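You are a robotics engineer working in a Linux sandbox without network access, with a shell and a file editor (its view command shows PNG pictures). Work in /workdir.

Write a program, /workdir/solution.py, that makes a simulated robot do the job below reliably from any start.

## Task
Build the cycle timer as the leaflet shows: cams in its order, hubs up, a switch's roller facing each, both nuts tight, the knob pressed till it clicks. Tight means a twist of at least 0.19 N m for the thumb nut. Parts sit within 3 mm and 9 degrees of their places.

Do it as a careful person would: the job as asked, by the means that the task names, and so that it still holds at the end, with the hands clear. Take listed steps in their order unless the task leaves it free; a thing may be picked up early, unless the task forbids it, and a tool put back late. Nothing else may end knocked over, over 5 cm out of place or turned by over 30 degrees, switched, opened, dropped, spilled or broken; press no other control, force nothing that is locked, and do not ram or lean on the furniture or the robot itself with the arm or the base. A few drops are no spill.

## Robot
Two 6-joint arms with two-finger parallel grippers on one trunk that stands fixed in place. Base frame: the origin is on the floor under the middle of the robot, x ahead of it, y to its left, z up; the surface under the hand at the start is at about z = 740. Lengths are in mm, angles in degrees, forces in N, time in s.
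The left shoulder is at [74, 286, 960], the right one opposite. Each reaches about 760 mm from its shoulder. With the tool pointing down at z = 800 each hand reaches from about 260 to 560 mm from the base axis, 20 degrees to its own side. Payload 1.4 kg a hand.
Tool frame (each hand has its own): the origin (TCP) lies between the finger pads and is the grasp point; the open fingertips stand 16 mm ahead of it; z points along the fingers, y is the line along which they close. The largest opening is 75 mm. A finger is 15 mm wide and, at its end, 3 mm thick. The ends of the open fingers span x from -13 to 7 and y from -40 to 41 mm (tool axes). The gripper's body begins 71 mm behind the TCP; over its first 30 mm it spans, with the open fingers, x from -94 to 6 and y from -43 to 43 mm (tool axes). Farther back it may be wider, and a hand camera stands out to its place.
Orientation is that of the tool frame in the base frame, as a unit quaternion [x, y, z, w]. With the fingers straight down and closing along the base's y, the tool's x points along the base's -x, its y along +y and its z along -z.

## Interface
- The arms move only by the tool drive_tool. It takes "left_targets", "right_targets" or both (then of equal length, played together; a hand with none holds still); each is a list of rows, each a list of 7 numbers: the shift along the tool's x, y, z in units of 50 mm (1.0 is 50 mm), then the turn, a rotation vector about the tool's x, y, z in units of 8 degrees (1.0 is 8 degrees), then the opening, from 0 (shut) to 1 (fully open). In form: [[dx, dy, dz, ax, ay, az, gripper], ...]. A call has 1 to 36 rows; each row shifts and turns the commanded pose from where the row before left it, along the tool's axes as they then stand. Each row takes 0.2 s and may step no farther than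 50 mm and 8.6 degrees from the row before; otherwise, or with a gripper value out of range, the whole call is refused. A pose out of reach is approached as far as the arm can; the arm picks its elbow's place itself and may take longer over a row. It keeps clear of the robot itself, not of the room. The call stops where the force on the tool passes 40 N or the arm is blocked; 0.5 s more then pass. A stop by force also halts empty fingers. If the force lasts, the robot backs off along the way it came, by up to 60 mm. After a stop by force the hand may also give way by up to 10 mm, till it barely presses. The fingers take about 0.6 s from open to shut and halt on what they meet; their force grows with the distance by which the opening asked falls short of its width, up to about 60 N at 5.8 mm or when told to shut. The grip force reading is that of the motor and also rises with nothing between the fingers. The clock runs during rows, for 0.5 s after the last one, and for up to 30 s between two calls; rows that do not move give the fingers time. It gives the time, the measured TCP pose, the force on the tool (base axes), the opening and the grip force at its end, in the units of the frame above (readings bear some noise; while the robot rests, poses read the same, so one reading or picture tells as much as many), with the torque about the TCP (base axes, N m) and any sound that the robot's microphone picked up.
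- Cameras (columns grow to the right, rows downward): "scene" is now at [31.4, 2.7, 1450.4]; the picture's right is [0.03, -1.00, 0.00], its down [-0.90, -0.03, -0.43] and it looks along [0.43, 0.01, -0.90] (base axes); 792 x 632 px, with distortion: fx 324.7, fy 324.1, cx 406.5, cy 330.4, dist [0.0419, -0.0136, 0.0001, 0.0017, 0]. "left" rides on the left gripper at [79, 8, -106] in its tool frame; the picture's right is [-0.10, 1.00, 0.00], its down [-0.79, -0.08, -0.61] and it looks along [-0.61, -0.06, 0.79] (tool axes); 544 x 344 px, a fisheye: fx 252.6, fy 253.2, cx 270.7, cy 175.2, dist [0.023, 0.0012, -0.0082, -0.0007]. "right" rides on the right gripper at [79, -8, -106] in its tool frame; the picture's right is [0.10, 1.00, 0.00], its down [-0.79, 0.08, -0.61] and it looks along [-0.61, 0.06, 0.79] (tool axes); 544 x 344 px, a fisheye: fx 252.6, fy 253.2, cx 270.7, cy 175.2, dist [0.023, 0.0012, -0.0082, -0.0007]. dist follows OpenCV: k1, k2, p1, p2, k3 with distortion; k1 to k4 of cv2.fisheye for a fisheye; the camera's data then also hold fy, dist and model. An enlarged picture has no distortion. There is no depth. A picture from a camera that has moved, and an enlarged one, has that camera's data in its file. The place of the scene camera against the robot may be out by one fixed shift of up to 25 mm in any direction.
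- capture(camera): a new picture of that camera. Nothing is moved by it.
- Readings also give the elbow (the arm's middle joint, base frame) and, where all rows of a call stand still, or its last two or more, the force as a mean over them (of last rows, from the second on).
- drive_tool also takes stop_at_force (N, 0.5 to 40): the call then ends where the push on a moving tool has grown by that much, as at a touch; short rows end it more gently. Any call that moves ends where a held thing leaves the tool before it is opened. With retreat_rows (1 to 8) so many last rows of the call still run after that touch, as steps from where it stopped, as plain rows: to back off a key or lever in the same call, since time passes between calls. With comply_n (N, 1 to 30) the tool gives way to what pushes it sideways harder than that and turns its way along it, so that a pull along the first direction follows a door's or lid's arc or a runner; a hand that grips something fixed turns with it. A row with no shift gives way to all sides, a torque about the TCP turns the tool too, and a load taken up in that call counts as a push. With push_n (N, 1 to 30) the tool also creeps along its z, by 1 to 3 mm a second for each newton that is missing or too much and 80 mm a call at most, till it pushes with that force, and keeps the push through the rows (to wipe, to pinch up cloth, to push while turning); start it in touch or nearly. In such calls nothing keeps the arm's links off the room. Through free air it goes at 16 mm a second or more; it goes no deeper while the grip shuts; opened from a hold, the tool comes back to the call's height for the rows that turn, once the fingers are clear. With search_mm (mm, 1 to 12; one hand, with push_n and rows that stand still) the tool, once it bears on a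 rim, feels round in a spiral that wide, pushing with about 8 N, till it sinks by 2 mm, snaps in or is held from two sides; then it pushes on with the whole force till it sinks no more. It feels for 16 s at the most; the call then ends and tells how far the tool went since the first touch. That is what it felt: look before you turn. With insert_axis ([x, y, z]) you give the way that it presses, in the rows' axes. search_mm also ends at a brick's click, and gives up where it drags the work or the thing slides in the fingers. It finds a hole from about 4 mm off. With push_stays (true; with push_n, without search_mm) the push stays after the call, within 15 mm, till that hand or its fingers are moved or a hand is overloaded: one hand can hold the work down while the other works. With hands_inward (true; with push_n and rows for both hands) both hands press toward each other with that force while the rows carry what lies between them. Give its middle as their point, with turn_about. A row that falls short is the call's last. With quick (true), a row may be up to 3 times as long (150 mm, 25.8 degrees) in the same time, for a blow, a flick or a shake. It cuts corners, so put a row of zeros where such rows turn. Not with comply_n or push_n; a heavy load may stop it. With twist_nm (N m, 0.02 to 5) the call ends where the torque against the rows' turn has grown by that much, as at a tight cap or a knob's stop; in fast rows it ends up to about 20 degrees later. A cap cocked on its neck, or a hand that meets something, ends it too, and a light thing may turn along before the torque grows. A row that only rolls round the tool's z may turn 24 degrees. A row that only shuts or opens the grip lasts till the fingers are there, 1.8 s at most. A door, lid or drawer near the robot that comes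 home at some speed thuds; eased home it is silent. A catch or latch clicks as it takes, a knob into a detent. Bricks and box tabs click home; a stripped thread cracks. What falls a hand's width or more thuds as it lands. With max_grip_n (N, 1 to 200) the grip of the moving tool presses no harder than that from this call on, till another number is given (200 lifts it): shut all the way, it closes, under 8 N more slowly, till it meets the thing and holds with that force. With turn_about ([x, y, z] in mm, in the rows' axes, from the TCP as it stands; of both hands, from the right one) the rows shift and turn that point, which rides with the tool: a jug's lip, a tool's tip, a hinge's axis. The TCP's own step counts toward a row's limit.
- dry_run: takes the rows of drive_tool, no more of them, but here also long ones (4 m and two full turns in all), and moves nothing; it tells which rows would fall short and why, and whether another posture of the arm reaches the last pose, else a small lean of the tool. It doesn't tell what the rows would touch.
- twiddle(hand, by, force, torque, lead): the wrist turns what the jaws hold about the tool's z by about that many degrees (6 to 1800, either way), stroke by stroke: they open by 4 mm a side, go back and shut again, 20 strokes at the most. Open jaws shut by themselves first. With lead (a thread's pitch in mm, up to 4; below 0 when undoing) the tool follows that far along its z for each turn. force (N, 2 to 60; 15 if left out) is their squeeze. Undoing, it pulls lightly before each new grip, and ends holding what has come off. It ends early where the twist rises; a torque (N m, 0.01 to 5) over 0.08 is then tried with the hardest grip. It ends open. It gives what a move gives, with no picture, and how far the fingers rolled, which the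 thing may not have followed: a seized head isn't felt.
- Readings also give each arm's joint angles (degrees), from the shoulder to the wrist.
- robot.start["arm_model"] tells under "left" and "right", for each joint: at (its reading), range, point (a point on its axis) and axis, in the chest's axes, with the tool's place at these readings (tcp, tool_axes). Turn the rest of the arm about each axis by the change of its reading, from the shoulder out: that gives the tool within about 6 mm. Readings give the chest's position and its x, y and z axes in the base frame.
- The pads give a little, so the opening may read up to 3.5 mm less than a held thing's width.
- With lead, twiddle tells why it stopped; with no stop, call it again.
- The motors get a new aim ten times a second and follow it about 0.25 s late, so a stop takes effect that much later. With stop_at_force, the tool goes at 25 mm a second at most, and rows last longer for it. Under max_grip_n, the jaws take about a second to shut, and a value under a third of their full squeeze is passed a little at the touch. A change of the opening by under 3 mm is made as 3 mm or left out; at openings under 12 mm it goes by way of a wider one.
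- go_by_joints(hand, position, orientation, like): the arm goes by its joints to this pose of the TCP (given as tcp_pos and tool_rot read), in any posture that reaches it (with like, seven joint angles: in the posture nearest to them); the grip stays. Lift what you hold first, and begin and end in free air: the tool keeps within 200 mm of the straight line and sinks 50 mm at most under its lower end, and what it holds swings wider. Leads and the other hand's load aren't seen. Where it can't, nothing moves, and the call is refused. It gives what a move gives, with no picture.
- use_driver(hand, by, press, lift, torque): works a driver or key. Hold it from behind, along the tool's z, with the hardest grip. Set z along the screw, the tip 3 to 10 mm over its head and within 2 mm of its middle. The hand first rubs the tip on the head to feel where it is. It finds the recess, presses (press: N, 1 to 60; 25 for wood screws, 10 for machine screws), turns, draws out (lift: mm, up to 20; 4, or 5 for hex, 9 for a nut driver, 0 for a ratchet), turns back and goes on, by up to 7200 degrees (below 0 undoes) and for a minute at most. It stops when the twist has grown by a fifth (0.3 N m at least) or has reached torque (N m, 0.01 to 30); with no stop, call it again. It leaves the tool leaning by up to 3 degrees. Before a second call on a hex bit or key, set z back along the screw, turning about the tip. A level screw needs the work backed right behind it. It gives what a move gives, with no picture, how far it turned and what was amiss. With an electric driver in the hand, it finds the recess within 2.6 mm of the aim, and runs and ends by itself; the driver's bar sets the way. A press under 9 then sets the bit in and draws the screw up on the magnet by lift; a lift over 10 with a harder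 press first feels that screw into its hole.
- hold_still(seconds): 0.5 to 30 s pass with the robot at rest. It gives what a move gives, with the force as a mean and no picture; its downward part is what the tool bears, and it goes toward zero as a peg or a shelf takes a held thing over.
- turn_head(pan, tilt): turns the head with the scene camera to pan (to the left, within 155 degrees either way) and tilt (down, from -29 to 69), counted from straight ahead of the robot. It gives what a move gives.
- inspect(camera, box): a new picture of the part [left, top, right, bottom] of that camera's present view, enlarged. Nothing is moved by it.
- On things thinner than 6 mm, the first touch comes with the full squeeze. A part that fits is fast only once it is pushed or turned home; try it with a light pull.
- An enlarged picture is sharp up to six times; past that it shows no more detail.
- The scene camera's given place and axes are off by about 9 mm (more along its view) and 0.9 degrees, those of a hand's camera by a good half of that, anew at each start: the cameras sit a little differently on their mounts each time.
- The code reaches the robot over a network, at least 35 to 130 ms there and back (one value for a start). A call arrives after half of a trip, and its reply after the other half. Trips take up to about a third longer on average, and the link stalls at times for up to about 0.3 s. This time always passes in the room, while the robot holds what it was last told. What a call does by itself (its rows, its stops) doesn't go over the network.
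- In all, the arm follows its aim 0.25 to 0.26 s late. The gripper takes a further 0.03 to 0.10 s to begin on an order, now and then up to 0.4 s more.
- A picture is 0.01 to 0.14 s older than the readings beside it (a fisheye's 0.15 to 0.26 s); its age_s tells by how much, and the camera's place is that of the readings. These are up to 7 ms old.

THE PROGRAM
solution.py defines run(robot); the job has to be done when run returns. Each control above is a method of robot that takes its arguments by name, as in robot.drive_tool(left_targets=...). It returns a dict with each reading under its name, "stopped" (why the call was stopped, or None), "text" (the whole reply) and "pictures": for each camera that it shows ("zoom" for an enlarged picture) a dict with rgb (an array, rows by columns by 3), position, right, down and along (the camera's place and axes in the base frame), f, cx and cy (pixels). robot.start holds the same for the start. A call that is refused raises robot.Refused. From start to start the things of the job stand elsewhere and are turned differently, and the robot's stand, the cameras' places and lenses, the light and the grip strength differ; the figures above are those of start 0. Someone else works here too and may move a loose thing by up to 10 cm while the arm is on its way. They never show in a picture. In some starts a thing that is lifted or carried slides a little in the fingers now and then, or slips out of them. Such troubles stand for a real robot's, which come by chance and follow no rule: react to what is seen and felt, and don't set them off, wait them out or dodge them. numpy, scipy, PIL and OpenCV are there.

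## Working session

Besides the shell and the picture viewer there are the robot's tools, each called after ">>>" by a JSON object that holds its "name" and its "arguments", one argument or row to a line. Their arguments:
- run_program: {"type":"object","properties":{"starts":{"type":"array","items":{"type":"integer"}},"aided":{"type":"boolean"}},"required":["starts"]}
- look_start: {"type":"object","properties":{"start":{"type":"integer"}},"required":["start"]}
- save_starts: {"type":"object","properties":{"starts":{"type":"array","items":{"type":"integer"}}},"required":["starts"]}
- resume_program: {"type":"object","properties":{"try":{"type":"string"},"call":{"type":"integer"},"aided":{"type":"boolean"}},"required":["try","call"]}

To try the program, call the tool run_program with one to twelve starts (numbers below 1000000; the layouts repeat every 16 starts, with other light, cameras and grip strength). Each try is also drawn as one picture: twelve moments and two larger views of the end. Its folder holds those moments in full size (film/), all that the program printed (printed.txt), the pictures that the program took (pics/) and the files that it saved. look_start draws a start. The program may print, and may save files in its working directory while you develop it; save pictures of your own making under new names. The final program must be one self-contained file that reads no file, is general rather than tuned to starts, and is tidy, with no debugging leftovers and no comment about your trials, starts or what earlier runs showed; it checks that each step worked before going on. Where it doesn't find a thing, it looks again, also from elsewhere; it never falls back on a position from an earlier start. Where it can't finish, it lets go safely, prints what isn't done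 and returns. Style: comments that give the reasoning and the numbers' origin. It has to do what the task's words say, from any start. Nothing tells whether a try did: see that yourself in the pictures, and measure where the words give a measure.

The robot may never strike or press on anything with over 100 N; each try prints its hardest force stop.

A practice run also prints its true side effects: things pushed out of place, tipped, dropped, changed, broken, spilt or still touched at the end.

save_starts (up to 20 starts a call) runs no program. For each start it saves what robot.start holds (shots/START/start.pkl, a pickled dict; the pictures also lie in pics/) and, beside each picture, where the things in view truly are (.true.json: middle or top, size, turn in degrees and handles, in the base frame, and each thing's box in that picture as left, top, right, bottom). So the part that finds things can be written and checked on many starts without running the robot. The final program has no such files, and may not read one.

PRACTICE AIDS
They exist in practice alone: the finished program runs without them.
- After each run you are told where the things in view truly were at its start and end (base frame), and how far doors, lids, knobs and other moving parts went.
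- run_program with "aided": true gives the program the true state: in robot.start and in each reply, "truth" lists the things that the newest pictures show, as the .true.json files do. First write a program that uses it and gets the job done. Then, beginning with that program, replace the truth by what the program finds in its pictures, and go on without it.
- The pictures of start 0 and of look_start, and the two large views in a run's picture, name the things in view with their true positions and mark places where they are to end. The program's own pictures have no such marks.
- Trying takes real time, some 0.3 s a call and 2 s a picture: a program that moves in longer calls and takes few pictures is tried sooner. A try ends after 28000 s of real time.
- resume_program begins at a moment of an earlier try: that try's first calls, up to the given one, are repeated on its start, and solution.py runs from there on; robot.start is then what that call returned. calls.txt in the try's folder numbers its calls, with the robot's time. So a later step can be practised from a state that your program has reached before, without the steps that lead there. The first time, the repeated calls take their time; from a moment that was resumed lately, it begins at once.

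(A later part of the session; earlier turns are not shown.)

>>> {"name": "run_program", "arguments": {
  "starts": [3,5,6,8,10,15],
  "aided": true
}}

```text
start 3: the program ran to its end; ended at 384 s after 257 calls; force stops 0; side effects: none; picture: runs/023_start3/film.png
truly, at the start (base frame, mm): timer frame middle [429.0, 178.0, 799.0], turned -68.0 degrees; ratchet wheel middle [277.0, 286.0, 744.0], turned -37.0 degrees; switch spacer middle [278.0, 184.0, 744.0], turned -61.0 degrees; blue cam middle [550.0, 257.0, 745.0], turned -129.0 degrees; micro switch middle [563.0, -141.0, 745.0], turned 6.0 degrees; green cam middle [548.0, 400.0, 745.0], turned 6.0 degrees; micro switch middle [503.0, -60.0, 745.0], turned -82.0 degrees; yellow cam middle [317.0, 370.0, 745.0], turned -89.0 degrees; micro switch middle [537.0, 177.0, 745.0], turned 54.0 degrees; red cam middle [404.0, 323.0, 745.0], turned 35.0 degrees; micro switch middle [312.0, -141.0, 745.0], turned 178.0 degrees; white cam middle [523.0, 479.0, 745.0], turned 77.0 degrees; micro switch middle [433.0, -117.0, 745.0], turned -43.0 degrees; top plate middle [587.0, 32.0, 753.0], turned -108.0 degrees; cycle dial middle [344.0, 559.0, 744.0], turned -99.0 degrees; thumb nut middle [330.0, -45.0, 748.0], turned -175.0 degrees
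truly, at the end (base frame, mm): 
The cycle timer is built.
steps left 0 sim 382 real 605 cpu 50

start 5: the program ran to its end; ended at 305 s after 199 calls; force stops 0; side effects: none; picture: runs/023_start5/film.png
truly, at the start (base frame, mm): timer frame middle [467.0, 150.0, 799.0], turned -93.0 degrees; ratchet wheel middle [317.0, 209.0, 744.0], turned -92.0 degrees; switch spacer middle [395.0, -40.0, 744.0], turned -167.0 degrees; blue cam middle [332.0, 297.0, 745.0], turned -86.0 degrees; micro switch middle [366.0, 47.0, 745.0], turned 149.0 degrees; green cam middle [597.0, 302.0, 745.0], turned -93.0 degrees; micro switch middle [501.0, -235.0, 745.0], turned 121.0 degrees; yellow cam middle [434.0, 444.0, 745.0], turned -51.0 degrees; micro switch middle [389.0, -191.0, 745.0], turned -173.0 degrees; red cam middle [613.0, 112.0, 745.0], turned -62.0 degrees; micro switch middle [260.0, -127.0, 745.0], turned -72.0 degrees; white cam middle [652.0, 385.0, 745.0], turned -83.0 degrees; micro switch middle [310.0, -55.0, 745.0], turned -70.0 degrees; top plate middle [524.0, -59.0, 753.0], turned -107.0 degrees; cycle dial middle [449.0, 529.0, 744.0], turned -85.0 degrees; thumb nut middle [608.0, 203.0, 748.0], turned 152.0 degrees
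truly, at the end (base frame, mm): timer frame middle [467.0, 150.0, 799.0], turned -93.0 degrees; ratchet wheel middle [311.0, 209.0, 744.0], turned -94.0 degrees; switch spacer middle [395.0, -40.0, 744.0], turned -167.0 degrees; blue cam middle [332.0, 297.0, 745.0], turned -86.0 degrees; micro switch middle [366.0, 47.0, 745.0], turned 149.0 degrees; green cam middle [597.0, 302.0, 745.0], turned -93.0 degrees; micro switch middle [501.0, -235.0, 745.0], turned 121.0 degrees; yellow cam middle [434.0, 444.0, 745.0], turned -51.0 degrees; micro switch middle [389.0, -191.0, 745.0], turned -173.0 degrees; red cam middle [555.0, 159.0, 745.0], turned 165.0 degrees; micro switch middle [260.0, -127.0, 745.0], turned -72.0 degrees; white cam middle [652.0, 385.0, 745.0], turned -83.0 degrees; micro switch middle [310.0, -55.0, 745.0], turned -70.0 degrees; top plate middle [376.0, 161.0, 741.0], turned -91.0 degrees; cycle dial middle [449.0, 529.0, 744.0], turned -85.0 degrees; thumb nut middle [608.0, 203.0, 748.0], turned 152.0 degrees
The cycle timer is built.
steps left 0 sim 303 real 491 cpu 38

start 6: the program ran to its end; ended at 215 s after 163 calls; force stops 0; side effects: timer cam on the floor; picture: runs/023_start6/film.png
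truly, at the start (base frame, mm): timer frame middle [377.0, 137.0, 799.0], turned -85.0 degrees; ratchet wheel middle [430.0, 297.0, 744.0], turned 82.0 degrees; switch spacer middle [575.0, -140.0, 744.0], turned -37.0 degrees; blue cam middle [387.0, 424.0, 745.0], turned -51.0 degrees; micro switch middle [403.0, -12.0, 745.0], turned -61.0 degrees; green cam middle [280.0, 158.0, 745.0], turned 47.0 degrees; micro switch middle [312.0, -131.0, 745.0], turned 58.0 degrees; yellow cam middle [281.0, 249.0, 745.0], turned -86.0 degrees; micro switch middle [322.0, -42.0, 745.0], turned -160.0 degrees; red cam middle [536.0, 157.0, 745.0], turned 137.0 degrees; micro switch middle [236.0, -105.0, 745.0], turned -74.0 degrees; white cam middle [472.0, 386.0, 745.0], turned -68.0 degrees; micro switch middle [365.0, -266.0, 745.0], turned 45.0 degrees; top plate middle [479.0, -39.0, 753.0], turned -81.0 degrees; cycle dial middle [357.0, 516.0, 744.0], turned -128.0 degrees; thumb nut middle [472.0, 135.0, 748.0], turned -97.0 degrees
truly, at the end (base frame, mm): timer frame middle [377.0, 137.0, 799.0], turned -85.0 degrees; ratchet wheel middle [430.0, 297.0, 744.0], turned 82.0 degrees; switch spacer middle [575.0, -140.0, 744.0], turned -37.0 degrees; blue cam middle [387.0, 424.0, 745.0], turned -51.0 degrees; micro switch middle [403.0, -12.0, 745.0], turned -61.0 degrees; green cam middle [280.0, 158.0, 745.0], turned 47.0 degrees; micro switch middle [312.0, -131.0, 745.0], turned 58.0 degrees; yellow cam middle [281.0, 249.0, 745.0], turned -86.0 degrees; micro switch middle [432.0, 43.0, 748.0], turned -61.0 degrees; red cam middle [210.0, 632.0, 21.0], turned -97.0 degrees; micro switch middle [236.0, -105.0, 745.0], turned -74.0 degrees; white cam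 middle [472.0, 386.0, 745.0], turned -68.0 degrees; micro switch middle [365.0, -266.0, 745.0], turned 45.0 degrees; top plate middle [440.0, 92.0, 741.0], turned -87.0 degrees; cycle dial middle [357.0, 516.0, 744.0], turned -128.0 degrees; thumb nut middle [474.0, 135.0, 748.0], turned -96.0 degrees
The cycle timer is built.
steps left 0 sim 213 real 377 cpu 43

start 8: the program ran to its end; ended at 280 s after 197 calls; force stops 0; side effects: none; picture: runs/023_start8/film.png
truly, at the start (base frame, mm): timer frame middle [406.0, 170.0, 799.0], turned -96.0 degrees; ratchet wheel middle [268.0, 216.0, 744.0], turned 25.0 degrees; switch spacer middle [208.0, -168.0, 744.0], turned 75.0 degrees; blue cam middle [548.0, 407.0, 745.0], turned -173.0 degrees; micro switch middle [395.0, 36.0, 745.0], turned -139.0 degrees; green cam middle [529.0, 328.0, 745.0], turned 63.0 degrees; micro switch middle [337.0, -113.0, 745.0], turned 121.0 degrees; yellow cam middle [324.0, 461.0, 745.0], turned -90.0 degrees; micro switch middle [330.0, -194.0, 745.0], turned 13.0 degrees; red cam middle [288.0, 38.0, 745.0], turned 57.0 degrees; micro switch middle [213.0, 47.0, 745.0], turned -135.0 degrees; white cam middle [523.0, 76.0, 745.0], turned -96.0 degrees; micro switch middle [399.0, -228.0, 745.0], turned -142.0 degrees; top plate middle [491.0, -59.0, 753.0], turned -96.0 degrees; cycle dial middle [451.0, 369.0, 744.0], turned -132.0 degrees; thumb nut middle [544.0, 132.0, 748.0], turned 101.0 degrees
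truly, at the end (base frame, mm): timer frame middle [407.0, 170.0, 799.0], turned -96.0 degrees; ratchet wheel middle [268.0, 216.0, 744.0], turned 25.0 degrees; switch spacer middle [208.0, -168.0, 744.0], turned 75.0 degrees; blue cam middle [550.0, 407.0, 745.0], turned -173.0 degrees; micro switch middle [395.0, 36.0, 745.0], turned -139.0 degrees; green cam middle [529.0, 328.0, 745.0], turned 63.0 degrees; micro switch middle [337.0, -113.0, 745.0], turned 121.0 degrees; yellow cam middle [324.0, 461.0, 745.0], turned -90.0 degrees; micro switch middle [330.0, -194.0, 745.0], turned 13.0 degrees; red cam middle [344.0, 170.0, 753.0], turned -40.0 degrees; micro switch middle [213.0, 47.0, 745.0], turned -135.0 degrees; white cam middle [523.0, 76.0, 745.0], turned -96.0 degrees; micro switch middle [399.0, -228.0, 745.0], turned -142.0 degrees; top plate middle [310.0, 191.0, 741.0], turned -102.0 degrees; cycle dial middle [451.0, 369.0, 744.0], turned -132.0 degrees; thumb nut middle [544.0, 132.0, 748.0], turned 101.0 degrees
The cycle timer is built.
steps left 0 sim 278 real 465 cpu 42

start 10: the program ran to its end; ended at 222 s after 149 calls; force stops 0; side effects: none; picture: runs/023_start10/film.png
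truly, at the start (base frame, mm): timer frame middle [485.0, 150.0, 799.0], turned -88.0 degrees; ratchet wheel middle [518.0, 416.0, 744.0], turned -119.0 degrees; switch spacer middle [495.0, -168.0, 744.0], turned -93.0 degrees; blue cam middle [418.0, 369.0, 745.0], turned -72.0 degrees; micro switch middle [574.0, 98.0, 745.0], turned 163.0 degrees; green cam middle [432.0, 271.0, 745.0], turned 94.0 degrees; micro switch middle [301.0, -53.0, 745.0], turned 172.0 degrees; yellow cam middle [252.0, 324.0, 745.0], turned -43.0 degrees; micro switch middle [399.0, -85.0, 745.0], turned 117.0 degrees; red cam middle [381.0, 102.0, 745.0], turned 70.0 degrees; micro switch middle [293.0, 103.0, 745.0], turned 161.0 degrees; white cam middle [390.0, 193.0, 745.0], turned -121.0 degrees; micro switch middle [348.0, -225.0, 745.0], turned -70.0 degrees; top plate middle [570.0, -53.0, 753.0], turned -60.0 degrees; cycle dial middle [309.0, 507.0, 744.0], turned -140.0 degrees; thumb nut middle [269.0, 21.0, 748.0], turned -162.0 degrees
truly, at the end (base frame, mm): timer frame middle [485.0, 150.0, 799.0], turned -88.0 degrees; ratchet wheel middle [518.0, 416.0, 744.0], turned -119.0 degrees; switch spacer middle [495.0, -168.0, 744.0], turned -93.0 degrees; blue cam middle [418.0, 368.0, 745.0], turned -71.0 degrees; micro switch middle [574.0, 98.0, 745.0], turned 163.0 degrees; green cam middle [432.0, 271.0, 745.0], turned 94.0 degrees; micro switch middle [391.0, 62.0, 745.0], turned -123.0 degrees; yellow cam middle [252.0, 324.0, 745.0], turned -44.0 degrees; micro switch middle [399.0, -85.0, 745.0], turned 117.0 degrees; red cam middle [380.0, 103.0, 745.0], turned 70.0 degrees; micro switch middle [293.0, 103.0, 745.0], turned 161.0 degrees; white cam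 middle [323.0, 190.0, 745.0], turned -119.0 degrees; micro switch middle [348.0, -225.0, 745.0], turned -70.0 degrees; top plate middle [395.0, 168.0, 748.0], turned -92.0 degrees; cycle dial middle [309.0, 507.0, 744.0], turned -140.0 degrees; thumb nut middle [269.0, 21.0, 748.0], turned -162.0 degrees
The cycle timer is built.
steps left 0 sim 222 real 377 cpu 39

start 15: the program ran to its end; ended at 224 s after 157 calls; force stops 0; side effects: none; picture: runs/023_start15/film.png
truly, at the start (base frame, mm): timer frame middle [454.0, 166.0, 799.0], turned -99.0 degrees; ratchet wheel middle [278.0, 254.0, 744.0], turned -42.0 degrees; switch spacer middle [344.0, 43.0, 744.0], turned -43.0 degrees; blue cam middle [583.0, 267.0, 745.0], turned 75.0 degrees; micro switch middle [351.0, -160.0, 745.0], turned 57.0 degrees; green cam middle [544.0, 69.0, 745.0], turned -91.0 degrees; micro switch middle [273.0, -19.0, 745.0], turned -94.0 degrees; yellow cam middle [491.0, 334.0, 745.0], turned -100.0 degrees; micro switch middle [353.0, -89.0, 745.0], turned -79.0 degrees; red cam middle [313.0, 129.0, 745.0], turned 171.0 degrees; micro switch middle [237.0, 51.0, 745.0], turned -85.0 degrees; white cam middle [573.0, 434.0, 745.0], turned -103.0 degrees; micro switch middle [562.0, -189.0, 745.0], turned 123.0 degrees; top plate middle [494.0, -70.0, 753.0], turned -96.0 degrees; cycle dial middle [503.0, 440.0, 744.0], turned -103.0 degrees; thumb nut middle [439.0, 358.0, 748.0], turned -127.0 degrees
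truly, at the end (base frame, mm): 
The cycle timer is built.
steps left 0 sim 224 real 380 cpu 40
```

```bash
cd /workdir; ls runs | tail -12; wc -l src/*.py
```

```text
021_start14
021_start2
022_start33
022_start34
022_start36
022_start43
023_start10
023_start15
023_start3
023_start5
023_start6
023_start8
   161 src/p1_geometry.py
   305 src/p2_vision.py
   431 src/p3_parts.py
   228 src/p4_map.py
   339 src/p5_plan.py
   279 src/p6_arm.py
   299 src/p7_eyes.py
   428 src/p8_job.py
  2470 total
```

```bash
cd /workdir; cat dev/x5.py; for d in runs/023_start*; do echo == $d; grep -E 'TRUTH|dropped|TROUBLE|drag' $d/dbg.txt | cut -c1-260; done
```

```text
RNG = np.random.default_rng()
def truth_of(self, name):
    r = self.link.call('capture', camera='scene')
    key = {'dial': 'cycle dial', 'spacer': 'switch spacer', 'switch': 'micro switch'}.get(name, name)
    return [(t['centre'], t['yaw'], t['tilt']) for t in r.get('truth', []) if t['name'] == key]
def drop_on_way(self, arm, seat):
    thing = arm.load
    target, short = self.choose_turn(arm, seat); thing.target = target
    q = arm.joints_for(self.world.place(self.world.frame) @ shift(z=seat.entry - seat.pose[2, 3] + 22) @ target @ inv(arm.held))
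    arm.confirm_aim()
    stops = route(self.world, arm.side, arm.q, q, arm.points())
    rows = [row for a in stops[1:] + [q, q, q] for row in arm.rows_to(a)]
    k = int(RNG.uniform(.35, 1) * (len(rows) - 4))
    for row in rows[k:]: row[6] = (arm.read('width') + 6) / 75
    rows = rows[:k + 4]
    for i in range(0, len(rows), 36): self.link.call('drive_tool', **{arm.side + '_targets': rows[i:i + 36]})
    arm.opening = arm.read('width'); arm.aim = arm.q
    thing.target = None
    self.let_go(arm, seat); self.recover(seat)
    at = thing.last_seen
    self.eyes.scan(at)
    view = arm.look(np.r_[at, 740] + level(arc(150, count=12), 0))
    dbg_fit('dropped ' + thing.name, view, thing.kind.shape, SimpleNamespace(T=inv(self.world.camera(view)) @ self.world.place(thing), score=0., count=0), (), k, len(rows), at, 'mapped', thing.mapped)
    dbg_checkpoint(self, '_%d' % DBG.n)
    arm.park()
    dbg('TRUTH', thing.name, [t for t in truth_of(self, thing.name) if norm(np.array(t[0][:2]) - at) < 200])
    if not thing.mapped: self.eyes.survey()
    return thing
def build(self):
    self.prepare(); dbg_checkpoint(self)
    seats = dict(self.steps[::-1])
    for name in ['top plate'] * 3 + list(RNG.permutation(['switch', 'red cam', 'thumb nut', 'knob'])[:3]):
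        if all(not t.mapped for t in self.world.named(name)): continue
        try:
            thing = drop_on_way(self, self.fetch(name, seats[name]), seats[name])
            if not thing.mapped: thing.last_seen = None
        except MISHAPS as t:
            dbg('TROUBLE', t, traceback.format_exc()[-300:]); self.recover(seats[name])
    self.steps = []
Builder.build = build
== runs/023_start10
  72  122.9 fit dropped top plate score 0.00 n 0 7 11 [480.39 145.36] mapped False
  75  128.4 TRUTH top plate [([395.0, 167.0, 748.0], -92.0, 175)]
  99  156.9 fit dropped switch score 0.00 n 0 9 13 [471.94 103.75] mapped True
 102  162.9 TRUTH switch [([574.0, 98.0, 745.0], 163.0, 0), ([391.0, 62.0, 745.0], -123.0, 0), ([293.0, 103.0, 745.0], 161.0, 0)]
 119  185.6 fit dropped knob score 0.00 n 0 5 9 [497.03 246.05] mapped False
 122  190.7 TRUTH knob []
 146  217.0 fit dropped thumb nut score 0.00 n 0 9 13 [459.49 112.35] mapped True
 149  222.3 TRUTH thumb nut []
== runs/023_start15
  72  123.2 fit dropped top plate score 0.00 n 0 5 9 [452.5  152.04] mapped False
  75  128.3 TRUTH top plate [([517.0, 60.0, 750.0], -138.0, 170)]
 100  155.8 fit dropped knob score 0.00 n 0 1 5 [456.52 193.91] mapped False
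 103  160.9 TRUTH knob []
 127  187.7 fit dropped red cam score 0.00 n 0 9 13 [457.67 194.07] mapped False
 130  192.6 TRUTH red cam []
 154  218.9 fit dropped thumb nut score 0.00 n 0 9 13 [446.99 132.5 ] mapped True
 157  224.4 TRUTH thumb nut []
== runs/023_start3
 133  215.7 fit dropped top plate score 0.00 n 0 3 7 [426.31 182.53] mapped True
 136  221.0 TRUTH top plate [([363.0, 140.0, 741.0], -77.0, 0)]
 167  259.9 fit dropped top plate score 0.00 n 0 2 6 [406.47 187.85] mapped True
 170  265.2 TRUTH top plate [([343.0, 115.0, 741.0], -93.0, 0)]
 187  288.3 fit dropped top plate score 0.00 n 0 5 9 [426.75 183.43] mapped True
 190  293.5 TRUTH top plate []
 207  320.9 fit dropped switch score 0.00 n 0 9 13 [435.05  99.24] mapped True
 210  327.4 TRUTH switch []
 227  348.9 fit dropped knob score 0.00 n 0 5 9 [421.07 202.55] mapped True
 230  353.5 TRUTH knob []
 247  377.5 fit dropped red cam score 0.00 n 0 12 16 [423.5 199.8] mapped False
 250  382.1 TRUTH red cam []
== runs/023_start5
  74  138.7 fit dropped top plate score 0.00 n 0 8 12 [465.8  146.53] mapped True
  77  144.2 TRUTH top plate [([385.0, 164.0, 741.0], -89.0, 180)]
  94  168.3 fit dropped top plate score 0.00 n 0 4 8 [467.88 152.05] mapped False
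  97  173.6 TRUTH top plate [([364.0, 176.0, 741.0], -78.0, 0)]
 121  199.3 fit dropped top plate score 0.00 n 0 4 8 [468.68 147.69] mapped True
 124  205.0 TRUTH top plate [([376.0, 161.0, 741.0], -91.0, 180)]
 141  230.0 fit dropped red cam score 0.00 n 0 3 7 [500.09 160.74] mapped True
 144  235.7 TRUTH red cam [([555.0, 159.0, 745.0], 165.0, 180)]
 161  262.4 fit dropped knob score 0.00 n 0 4 8 [478.63 168.22] mapped False
 164  267.7 TRUTH knob []
 189  297.2 fit dropped thumb nut score 0.00 n 0 7 11 [469.18  78.99] mapped False
 192  302.9 TRUTH thumb nut [([608.0, 203.0, 748.0], 152.0, 0)]
== runs/023_start6
  43   70.8 fit dropped top plate score 0.00 n 0 2 6 [381.   137.73] mapped False
  46   76.0 TRUTH top plate [([451.0, 34.0, 750.0], -91.0, 6)]
  71  103.7 fit dropped top plate score 0.00 n 0 4 8 [377.44 132.51] mapped False
  74  108.7 TRUTH top plate [([440.0, 92.0, 741.0], -87.0, 180)]
  98  138.9 fit dropped red cam score 0.00 n 0 25 29 [357.47 159.03] mapped False
 101  143.9 TRUTH red cam []
 125  172.7 fit dropped switch score 0.00 n 0 7 11 [378.82  92.69] mapped False
 128  178.1 TRUTH switch [([403.0, -12.0, 745.0], -61.0, 0), ([432.0, 43.0, 748.0], -61.0, 0)]
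 153  208.3 fit dropped thumb nut score 0.00 n 0 8 12 [380.09  66.77] mapped False
 156  213.3 TRUTH thumb nut [([474.0, 135.0, 748.0], -96.0, 0)]
== runs/023_start8
  72  123.6 fit dropped top plate score 0.00 n 0 7 11 [403.85 169.32] mapped True
  75  128.5 TRUTH top plate [([326.0, 169.0, 741.0], -95.0, 180)]
  92  151.4 fit dropped top plate score 0.00 n 0 4 8 [406.46 174.22] mapped True
  95  156.3 TRUTH top plate [([326.0, 192.0, 741.0], -96.0, 0)]
 112  180.6 fit dropped top plate score 0.00 n 0 4 8 [405.34 170.72] mapped True
 115  185.6 TRUTH top plate []
 132  212.1 fit dropped red cam score 0.00 n 0 14 18 [358.19 200.26] mapped False
 135  216.9 TRUTH red cam []
 160  243.8 fit dropped thumb nut score 0.00 n 0 10 14 [400.08 103.74] mapped False
 163  249.0 TRUTH thumb nut [([544.0, 132.0, 748.0], 101.0, 0)]
 187  273.4 fit dropped knob score 0.00 n 0 8 12 [363.97 207.51] mapped False
 190  278.2 TRUTH knob []
```

```bash
cd /workdir; cat src/p8_job.py
```

```text
# ---------------------------------------------------------------------------- the job

# The twist at which a nut counts as tight, as it is read: the 0.19 N m asked for, up to
# 0.08 of the wrist's own friction, and a margin.
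TIGHT = .34
FIRM = .4       # what is aimed at; much above it the hardest grip slips
SNUG = .13      # more than a free nut ever reads; the lighter grip slips at about 0.2


class Builder:
    def __init__(self, robot):
        self.link, self.world = Link(robot), World()
        self.arms = {side: Arm(self.link, self.world, side) for side in SIDE}
        self.eyes = Eyes(self.link, self.world, self.arms)
        self.steps = None       # those of the leaflet that are still to do

    def prepare(self):
        self.stand_back()
        self.eyes.sight_platform()
        cams = self.eyes.read_leaflet()
        self.eyes.survey()
        if not self.world.frame.mapped:
            raise Trouble('the frame was not found')
        self.eyes.search(lambda: not self.eyes.missing())
        self.steps = seats_in_order(cams)

    def build(self):
        if dbg_restore(self) is None:  # DEV
            self.prepare()  # DEV
        # FINAL self.prepare()
        while self.steps:
            dbg_checkpoint(self)  # DEV
            self.do_step(*self.steps[0])
            self.steps.pop(0)

    def do_step(self, name, seat):
        self.link.sounds = ''
        for attempts_left in range(7, -1, -1):
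            try:
                if attempts_left < 7:
                    self.recover(seat)
                if seat.thing is None:
                    self.fit(self.fetch(name, seat), seat)
                return self.finish(seat)
            except MISHAPS as trouble:
                print(f'At the {name}: {trouble}')
                dbg('TROUBLE', trouble, '' if isinstance(trouble, Trouble) else traceback.format_exc())  # DEV
                if not attempts_left:
                    raise

    def recover(self, seat):
        """Gets the hands empty and clear, to go on with a step afresh."""
        for arm in self.arms.values():
            if not arm.parked:
                arm.confirm_aim()
                arm.set_opening(arm.opening)        # gives a slipping part time to fall
                if arm.has_lost_load() or not arm.load:
                    self.let_go(arm, seat)
                if not self.rise(arm):      # the fingers have hold of something that is fast
                    self.let_go(arm, seat)
                    self.rise(arm)
                if arm.load:
                    self.put_down(arm, nearest_spot(self.world, arm))
        frame = self.world.frame
        if frame.last_seen is not None:
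            self.stand_back()
            self.eyes.find_frame(frame.last_seen, 110.)
            frame.last_seen = None

    def stand_back(self):
        for arm in self.arms.values():
            arm.park()

    def leave_off(self):
        """Ends with the hands empty and clear, as far as that can be done."""
        for _ in range(3):
            try:
                if self.steps:
                    self.recover(self.steps[0][1])
                return self.stand_back()
            except MISHAPS as trouble:
                print('While clearing the hands:', trouble)

    def let_go(self, arm, seat):
        """Opens the fingers. A part that they had over its seat may well be on it now."""
        thing, arm.load = arm.load, None
        if thing:
            thing.last_seen = arm.tool[:2, 3]
            if thing.target is not None and norm((arm.tool - self.world.place(self.world.frame))[:2, 3]) < 110:
                seat.thing, thing.seat = thing, thing.target
            dbg_look(self, arm)  # DEV
        if arm.opening < arm.read('width'):
            arm.set_opening(opening_for(arm.read('width'), PLAY_AT_SEAT))

    def rise(self, arm):
        """Straight up out of whatever the hand is in; tells whether it came free."""
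        frame, tool = self.world.place(self.world.frame), arm.tool
        near_frame = norm((tool - frame)[:2, 3]) < 130
        height = frame[2, 3] + SHAFT_TOP + 40 if near_frame else self.world.table + HOVER + 12
        for z in np.arange(tool[2, 3], height - 3, 18.) + 18:
            goal = shift(z=min(z, height) - tool[2, 3]) @ tool
            if joint_margin(self.world.joints(arm.side, goal)) < -1:
                break       # no higher at this reach; the way on will lead inward
            arm.glide(goal)
            if arm.tool[2, 3] < goal[2, 3] - 9:
                arm.glide(arm.tool)
                return False
        return True

    # Getting hold of a part.

    def fetch(self, name, seat):
        """Gets a part of that name into a hand that can fit it; gives the arm."""
        for _ in range(12):
            loose = [thing for thing in self.world.named(name) if thing.seat is None]
            for thing in loose:
                if not thing.mapped and (thing.last_seen is not None or not any(t.mapped for t in loose)):
                    self.eyes.find(thing)
            legs = [(plan(self.world, thing, seat), thing) for thing in loose if thing.mapped]
            leg, thing = min(legs, key=lambda option: option[0][0] if option[0] else np.inf)
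            if not leg:
                self.drag(thing)
                continue
            _, side, grasp, spot = leg
            dbg('plan', name, side, 'cost %.1f' % leg[0], grasp.yaw, grasp.tilt, self.world.place(thing)[:2, 3], None if spot is None else spot[:2, 3])  # DEV
            was_calibrated = self.arms[side].calibrated
            arm = self.eyes.ready(side)
            seen = self.hover(arm, thing, grasp) if was_calibrated else None
            if seen is not None and self.pick(arm, thing, grasp, seen):
                if spot is None:
                    return arm
                self.put_down(arm, spot)
        raise Trouble(f'the {name} could not be picked up')

    def hover(self, arm, thing, grasp):
        """Where the part is seen from over the grasp; None if the plan has to be made anew."""
        planned = self.world.place(thing)
        arm.opening = opening_for(grasp.width, PLAY_AT_PICK)
        arm.travel(arm.joints_for(shift(z=HOVER) @ planned @ grasp.T))
        seen = self.eyes.measure(arm, thing)
        if seen is None:
            thing.mapped, thing.last_seen = False, planned[:2, 3]
            return None
        turn = wrap(yaw_of(seen) - yaw_of(planned)) if thing.kind.repeats else 0.
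        if norm((seen - planned)[:2, 3]) > 10 or abs(turn) > 7:
            return None
        return pose(rz(yaw_of(planned) + turn), seen[:3, 3])

    def pick(self, arm, thing, grasp, seen):
        """Grips and lifts the part; tells whether it came along."""
        goal = seen @ grasp.T
        arm.glide(shift(z=10) @ goal)
        arm.poise(goal, 6.)
        arm.stroke(6.5, 1. if grasp.tips == 0 else 0.)      # a light touch finds the table's height
        held = inv(arm.tool) @ seen
        dbg('pick off', untwist(inv(goal) @ arm.tool))  # DEV
        arm.set_opening(0.)
        dbg('grip', arm.read('width'), grasp.width, arm.read('grasp_force'))  # DEV
        if not -5 < arm.read('width') - grasp.width < 3:
            arm.set_opening(opening_for(grasp.width, PLAY_AT_PICK))
            arm.glide(shift(z=HOVER) @ goal)
            return False
        held[1, 3] = inv(grasp.T)[1, 3]     # the fingers have centred it
        arm.load, arm.held = thing, held
        thing.mapped, thing.target, thing.rest = False, None, 0.
        arm.glide(shift(z=HOVER) @ goal)
        self.eyes.measure_load(arm, just_taken=True)
        return True

    def drag(self, thing):
        """Slides a part to a better place under the shut fingertips."""
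        side, touch, way = plan_dragging(self.world, thing)
        planned = self.world.place(thing)
        dbg('drag', thing.name, side, planned[:2, 3], way, 'tilt %.0f' % (180 - tilt_of(touch)))  # DEV
        arm = self.eyes.ready(side)
        arm.opening = AJAR
        arm.travel(arm.joints_for(shift(z=HOVER) @ planned @ touch))
        seen = self.eyes.measure(arm, thing)
        if seen is None:
            thing.mapped, thing.last_seen = False, planned[:2, 3]
        elif norm((seen - planned)[:2, 3]) < 10:
            arm.set_opening(0.)
            goal = pose(planned[:3, :3], seen[:3, 3]) @ touch
            arm.glide(shift(z=10) @ goal)
            arm.poise(goal, 6.)
            arm.stroke(9., .7)
            arm.drag(way, 5.)
            dbg('dragged', arm.tool[:3, 3], arm.read('force'))  # DEV
            dbg_look(self, arm)  # DEV
            thing.mapped, thing.last_seen = False, planned[:2, 3] + .7 * way
            arm.glide(shift(z=25) @ arm.tool)

    def put_down(self, arm, spot):
        thing, width = arm.load, arm.read('width')
        goal = spot @ inv(arm.held)
        goal = shift(z=max(0, self.world.table - tips_of(goal, width))) @ goal
        arm.travel(arm.joints_for(shift(z=HOVER) @ goal))
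        arm.glide(shift(z=-2.5) @ goal, step=8.)
        self.world.put(thing, arm.tool @ arm.held, (3, 3, 3))
        arm.load = None
        arm.set_opening(opening_for(width, PLAY_AT_PICK))
        arm.glide(shift(z=HOVER) @ goal)

    # Fitting it.

    def choose_turn(self, arm, seat):
        """The best of the part's right poses for the way it is held, and the height over
        that at which to let go."""
        world, options = self.world, []
        obstacles = world.obstacles()
        for turn in seat_turns(arm.load.kind):
            target = seat.pose @ pose(rz(turn))
            tool = world.place(world.frame) @ target @ inv(arm.held)
            cost, short = seat_cost(obstacles, tool, arm.read('width'), seat.slides, SLACK)
            options.append((cost + reach_cost(world, arm.side, tool, seat.rise, SLACK), turn, short, target))
        cost, _, short, target = min(options)
        dbg('turn cost', cost, 'short', short)  # DEV
        if not np.isfinite(cost):
            raise Trouble(f'the {arm.load.name} is held so that it cannot be fitted')
        return target, short

    def sight(self, arm):
        """Looks at the held part and the frame from one pose, so that the readings' errors
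        cancel; gives the frame's pose."""
        self.eyes.measure_load(arm)
        seen = self.eyes.measure(arm, self.world.frame)
        if seen is None:
            self.world.frame.last_seen = self.world.place(self.world.frame)
            raise Trouble('the frame is not where it was')
        return seen

    def fit(self, arm, seat):
        """Puts the held part over its shaft, pins or stud and lets it go there."""
        thing = arm.load
        target, short = self.choose_turn(arm, seat)
        frame, thing.target = self.world.place(self.world.frame), target

        def at(height, aside=(0., 0.)):
            """The tool's pose with the part that far over its seat."""
            return frame @ shift(*aside, height) @ target @ inv(arm.held)

        def part(q):
            """The part's pose in the frame's axes."""
            return inv(frame) @ self.world.tool(arm.side, q) @ arm.held

        def depth():
            return seat.entry - part(arm.q)[2, 3]
        entry = seat.entry - seat.pose[2, 3]
        arm.travel(arm.joints_for(at(entry + 22)))
        frame = self.sight(arm)
        bias = np.zeros(2)
        for offset in ((0, 0), (0, 0), (-1.6, 0), (1.6, 0), (0, 1.4), (0, -1.4)):
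            aside = bias + (rz(yaw_of(inv(frame) @ arm.tool)) @ (*offset, 0))[:2]
            arm.glide(at(entry + 9, aside))
            for look in range(6):
                arm.poise(at(entry - 1.5, aside), 8.)
                frame = self.sight(arm)
                ahead = part(arm.q + arm.shoulder_turn(arm.q, 1.5 - depth()))
                miss = norm((apply(ahead, seat.holes) - apply(target, seat.holes))[:, :2] - aside, axis=1).max()
                dbg('miss %.2f' % miss, untwist(inv(target) @ ahead), 'height %.1f' % -depth())  # DEV
                if miss < .8 + .15 * look:
                    break
            arm.stroke(8 - depth(), .4)
            frame = self.sight(arm)
            dbg('CONTACT', thing.name, untwist(inv(target) @ part(arm.q)), 'depth %.1f' % depth(), 'cam', (inv(frame @ target) @ arm.tool @ self.world.mounts[arm.side])[:2, 3], offset)  # DEV
            if depth() < seat.sure:
                # A sighting errs mostly along the line of sight. A part that is held up is truly
                # at depth 0, so the depth at which it is seen tells by how much.
                ray = part(arm.q)[:3, 3] - apply(inv(frame) @ arm.tool, EYE)
                bias = np.clip(depth(), -3, 3) * ray[:2] / -ray[2]
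                arm.wiggle(at(entry - 6, bias), 4.)
                frame = self.sight(arm)
                dbg('WIGGLED', thing.name, untwist(inv(target) @ part(arm.q)), 'depth %.1f' % depth())  # DEV
            if depth() > seat.sure:
                break
        else:
            raise Trouble(f'the {thing.name} did not go on')
        if seat.slides:
            arm.glide(at(short - 2), step=8., may_stop=True, stop_at_force=20)
            dbg('slid', untwist(inv(target) @ part(arm.q)), 'short', short, arm.read('force'))  # DEV
            if entry - depth() > short + 8:
                raise Trouble(f'the {thing.name} stuck on its way down')
        arm.load, seat.thing, thing.seat = None, thing, target
        arm.set_opening(opening_for(arm.read('width'), PLAY_AT_SEAT))
        arm.glide(at(entry + 22))

    def finish(self, seat):
        """Makes sure of a part that was let go on its seat, and fastens it if it is to be."""
        thing = seat.thing
        arm = next((arm for arm in self.arms.values() if not arm.parked), None)
        height = self.height_of(arm, seat)[0] if arm else None
        for roll in (0, 80, -80):       # it may be hidden from where the hand is
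            if height is None:
                height = self.height_of(self.eyes.overlook(thing, roll), seat)[0]
        if height is None:
            seat.thing, thing.seat, thing.last_seen = None, None, self.world.place(thing)[:2, 3]
            raise Trouble(f'the {thing.name} is not on its seat')
        if thing.name == 'thumb nut':
            self.screw_down(seat)
        elif thing.name == 'knob':
            self.press_home(seat)
        elif height > 3:
            raise Trouble(f'the {thing.name} stands {height:.0f} mm over its seat')
        elif thing.name == 'top plate':
            self.world.frame.kind = CLOSED_FRAME

    def height_of(self, arm, seat):
        """How far over its seat a part is seen (None if it is not), and the frame as seen."""
        world, thing = self.world, seat.thing
        view = arm.look(apply(world.place(world.frame), corners_of(world.frame, 5)))
        frame = self.eyes.measure(arm, world.frame, view)
        if frame is None:
            return None, None
        home = inv(world.camera(view)) @ frame @ thing.target
        screens = self.eyes.screens(view, thing)
        fits = [fit_shape(thing.kind.shape, home @ shift(z=z), view, screens, (.5, .5, 3, 1.5, 1.5, 4), 2.)
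                for z in np.arange(0, min(seat.entry - seat.pose[2, 3], 15), 1.5)]
        fit = max(fits, key=lambda fit: fit.score)
        height = (inv(home) @ fit.T)[2, 3]
        dbg_fit('seat ' + thing.name, view, thing.kind.shape, fit, screens, untwist(inv(home) @ fit.T), np.array([f.score for f in fits]))  # DEV
        if fit.score < thing.kind.least_score or height < -3:
            return None, frame
        # Under 2 mm it is the fit's own error, except for the parts that are yet to go down.
        thing.seat = thing.target @ shift(z=height if height > 2 or not seat.slides else 0.)
        return height, frame

    def watch(self, arm, seat):
        """The height of a part that is being fastened, and its pose as this arm sees it."""
        height, frame = self.height_of(arm, seat)
        if height is None:
            raise Trouble(f'the {seat.thing.name} was lost from sight')
        return height, frame @ seat.thing.seat

    # The nuts.

    def screw_down(self, seat):
        """Runs a nut down its stud, stroke by stroke, and tightens it."""
        nut = seat.thing
        side, grip, first, last = plan_turning(self.world, nut)
        dbg('turning', side, first, last, rotvec(grip))  # DEV
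        arm, wide = self.eyes.ready(side), opening_for(2 * nut.kind.radius, PLAY_AT_NUT)
        arm.opening = wide
        arm.travel(arm.joints_for(shift(z=15) @ self.world.place(nut) @ pose(rz(first)) @ grip))
        height, axis = self.watch(arm, seat)
        arm.glide(axis @ pose(rz(first)) @ grip, step=8.)
        # The thread's pitch is 1 mm; three turns more are allowed for it to catch.
        for _ in range(int(360 * (height + 3) / (first - last)) + 2):
            self.grip_nut(arm, nut, 30.)
            # On a nut that has come home the fingers slip and walk off it, so near its seat
            # (the height is seen to 2 mm at worst) the stroke is made in short pieces.
            piece = first - last if height > 1.8 + (first - last) / 360 else 29.
            yaw, home = first, False
            while yaw > last and not home:
                arm.orbit(axis @ shift(z=-1), grip, yaw, max(last, yaw - piece))
                yaw, home = max(last, yaw - piece), arm.read('ft_torque')[2] > SNUG
                dbg('turned', first - yaw, untwist(inv(axis @ pose(rz(yaw)) @ grip) @ arm.tool), arm.read('ft_torque'))  # DEV
            arm.set_opening(wide)
            arm.confirm_aim()
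            arm.orbit(axis, grip, yaw, first)
            height, axis = self.watch(arm, seat)
            if height < 3 and (home or height < -1.5) and self.wring(arm, nut, axis, grip, first):
                self.rise(arm)
                return
        raise Trouble('a thumb nut did not come tight')

    def grip_nut(self, arm, nut, force):
        arm.set_opening(0., force)
        if not -5 < arm.read('width') - 2 * nut.kind.radius < 3:
            raise Trouble('the fingers missed a thumb nut')

    def wring(self, arm, nut, axis, grip, first):
        """Turns on in small steps with the hardest grip; tells whether the nut came tight."""
        arm.settle(arm.joints_for(axis @ pose(rz(first)) @ grip))
        self.grip_nut(arm, nut, 200.)
        yaw, torques, most = first, [0.], 0.
        while most < FIRM and first - yaw < 32:
            step = 2. if most < .7 * FIRM else 1.3
            arm.orbit(axis, grip, yaw, yaw - step)
            yaw -= step
            torques.append(arm.read('ft_torque')[2])
            most = max(most, np.mean(torques[-2:]))     # one reading is off by some 0.03
            dbg('wring', first - yaw, arm.read('ft_torque'), arm.read('force'), arm.read('grasp_force'), 'J6', arm.q[5], arm.aim[5] - arm.q[5], untwist(inv(axis @ pose(rz(yaw)) @ grip) @ arm.tool)[:3])  # DEV
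        arm.set_opening(opening_for(2 * nut.kind.radius, PLAY_AT_NUT))
        return most >= TIGHT

    # The knob.

    def press_home(self, seat):
        """Presses the knob with the shut fingertips, harder and harder, till it clicks."""
        knob = seat.thing
        side, goal = plan_pressing(self.world, knob)
        arm, grip = self.eyes.ready(side), inv(self.world.place(knob)) @ goal
        arm.opening = AJAR
        arm.travel(arm.joints_for(shift(z=16) @ goal))
        _, at = self.watch(arm, seat)
        arm.set_opening(0.)
        arm.poise(at @ grip, 6.)
        arm.stroke(6.5, .7)
        touch = arm.q
        for force in range(6, 35, 4):       # push fits take up to 25 N; the robot stops at 40
            last = self.has_clicked()       # one step more makes sure that it is right down
            going = arm.bear_down(touch, force)
            dbg('press', force, arm.read('force'), untwist(inv(at) @ arm.tool @ inv(grip)))  # DEV
            if last or not going or arm.read('force')[2] > 31:
                break
        arm.bear_down(touch, 0.)
        arm.glide(shift(z=16) @ at @ grip)
        arm.set_opening(AJAR)
        self.watch(arm, seat)
        if not self.has_clicked():
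            raise Trouble('the knob did not click')

    def has_clicked(self):
        return 'snap' in self.link.sounds or 'click' in self.link.sounds


def run(robot):
    builder = Builder(robot)
    try:
        builder.build()
        print('The cycle timer is built.')
    except MISHAPS as trouble:
        left = ', '.join(name for name, _ in builder.steps) if builder.steps else 'all of it'
        print(f'Stopped, because {trouble}. Not done: {left}.')
    finally:
        dbg('LEAVING', traceback.format_exc()[-1500:])  # DEV
        builder.leave_off()
        dbg_end(builder)  # DEV
```

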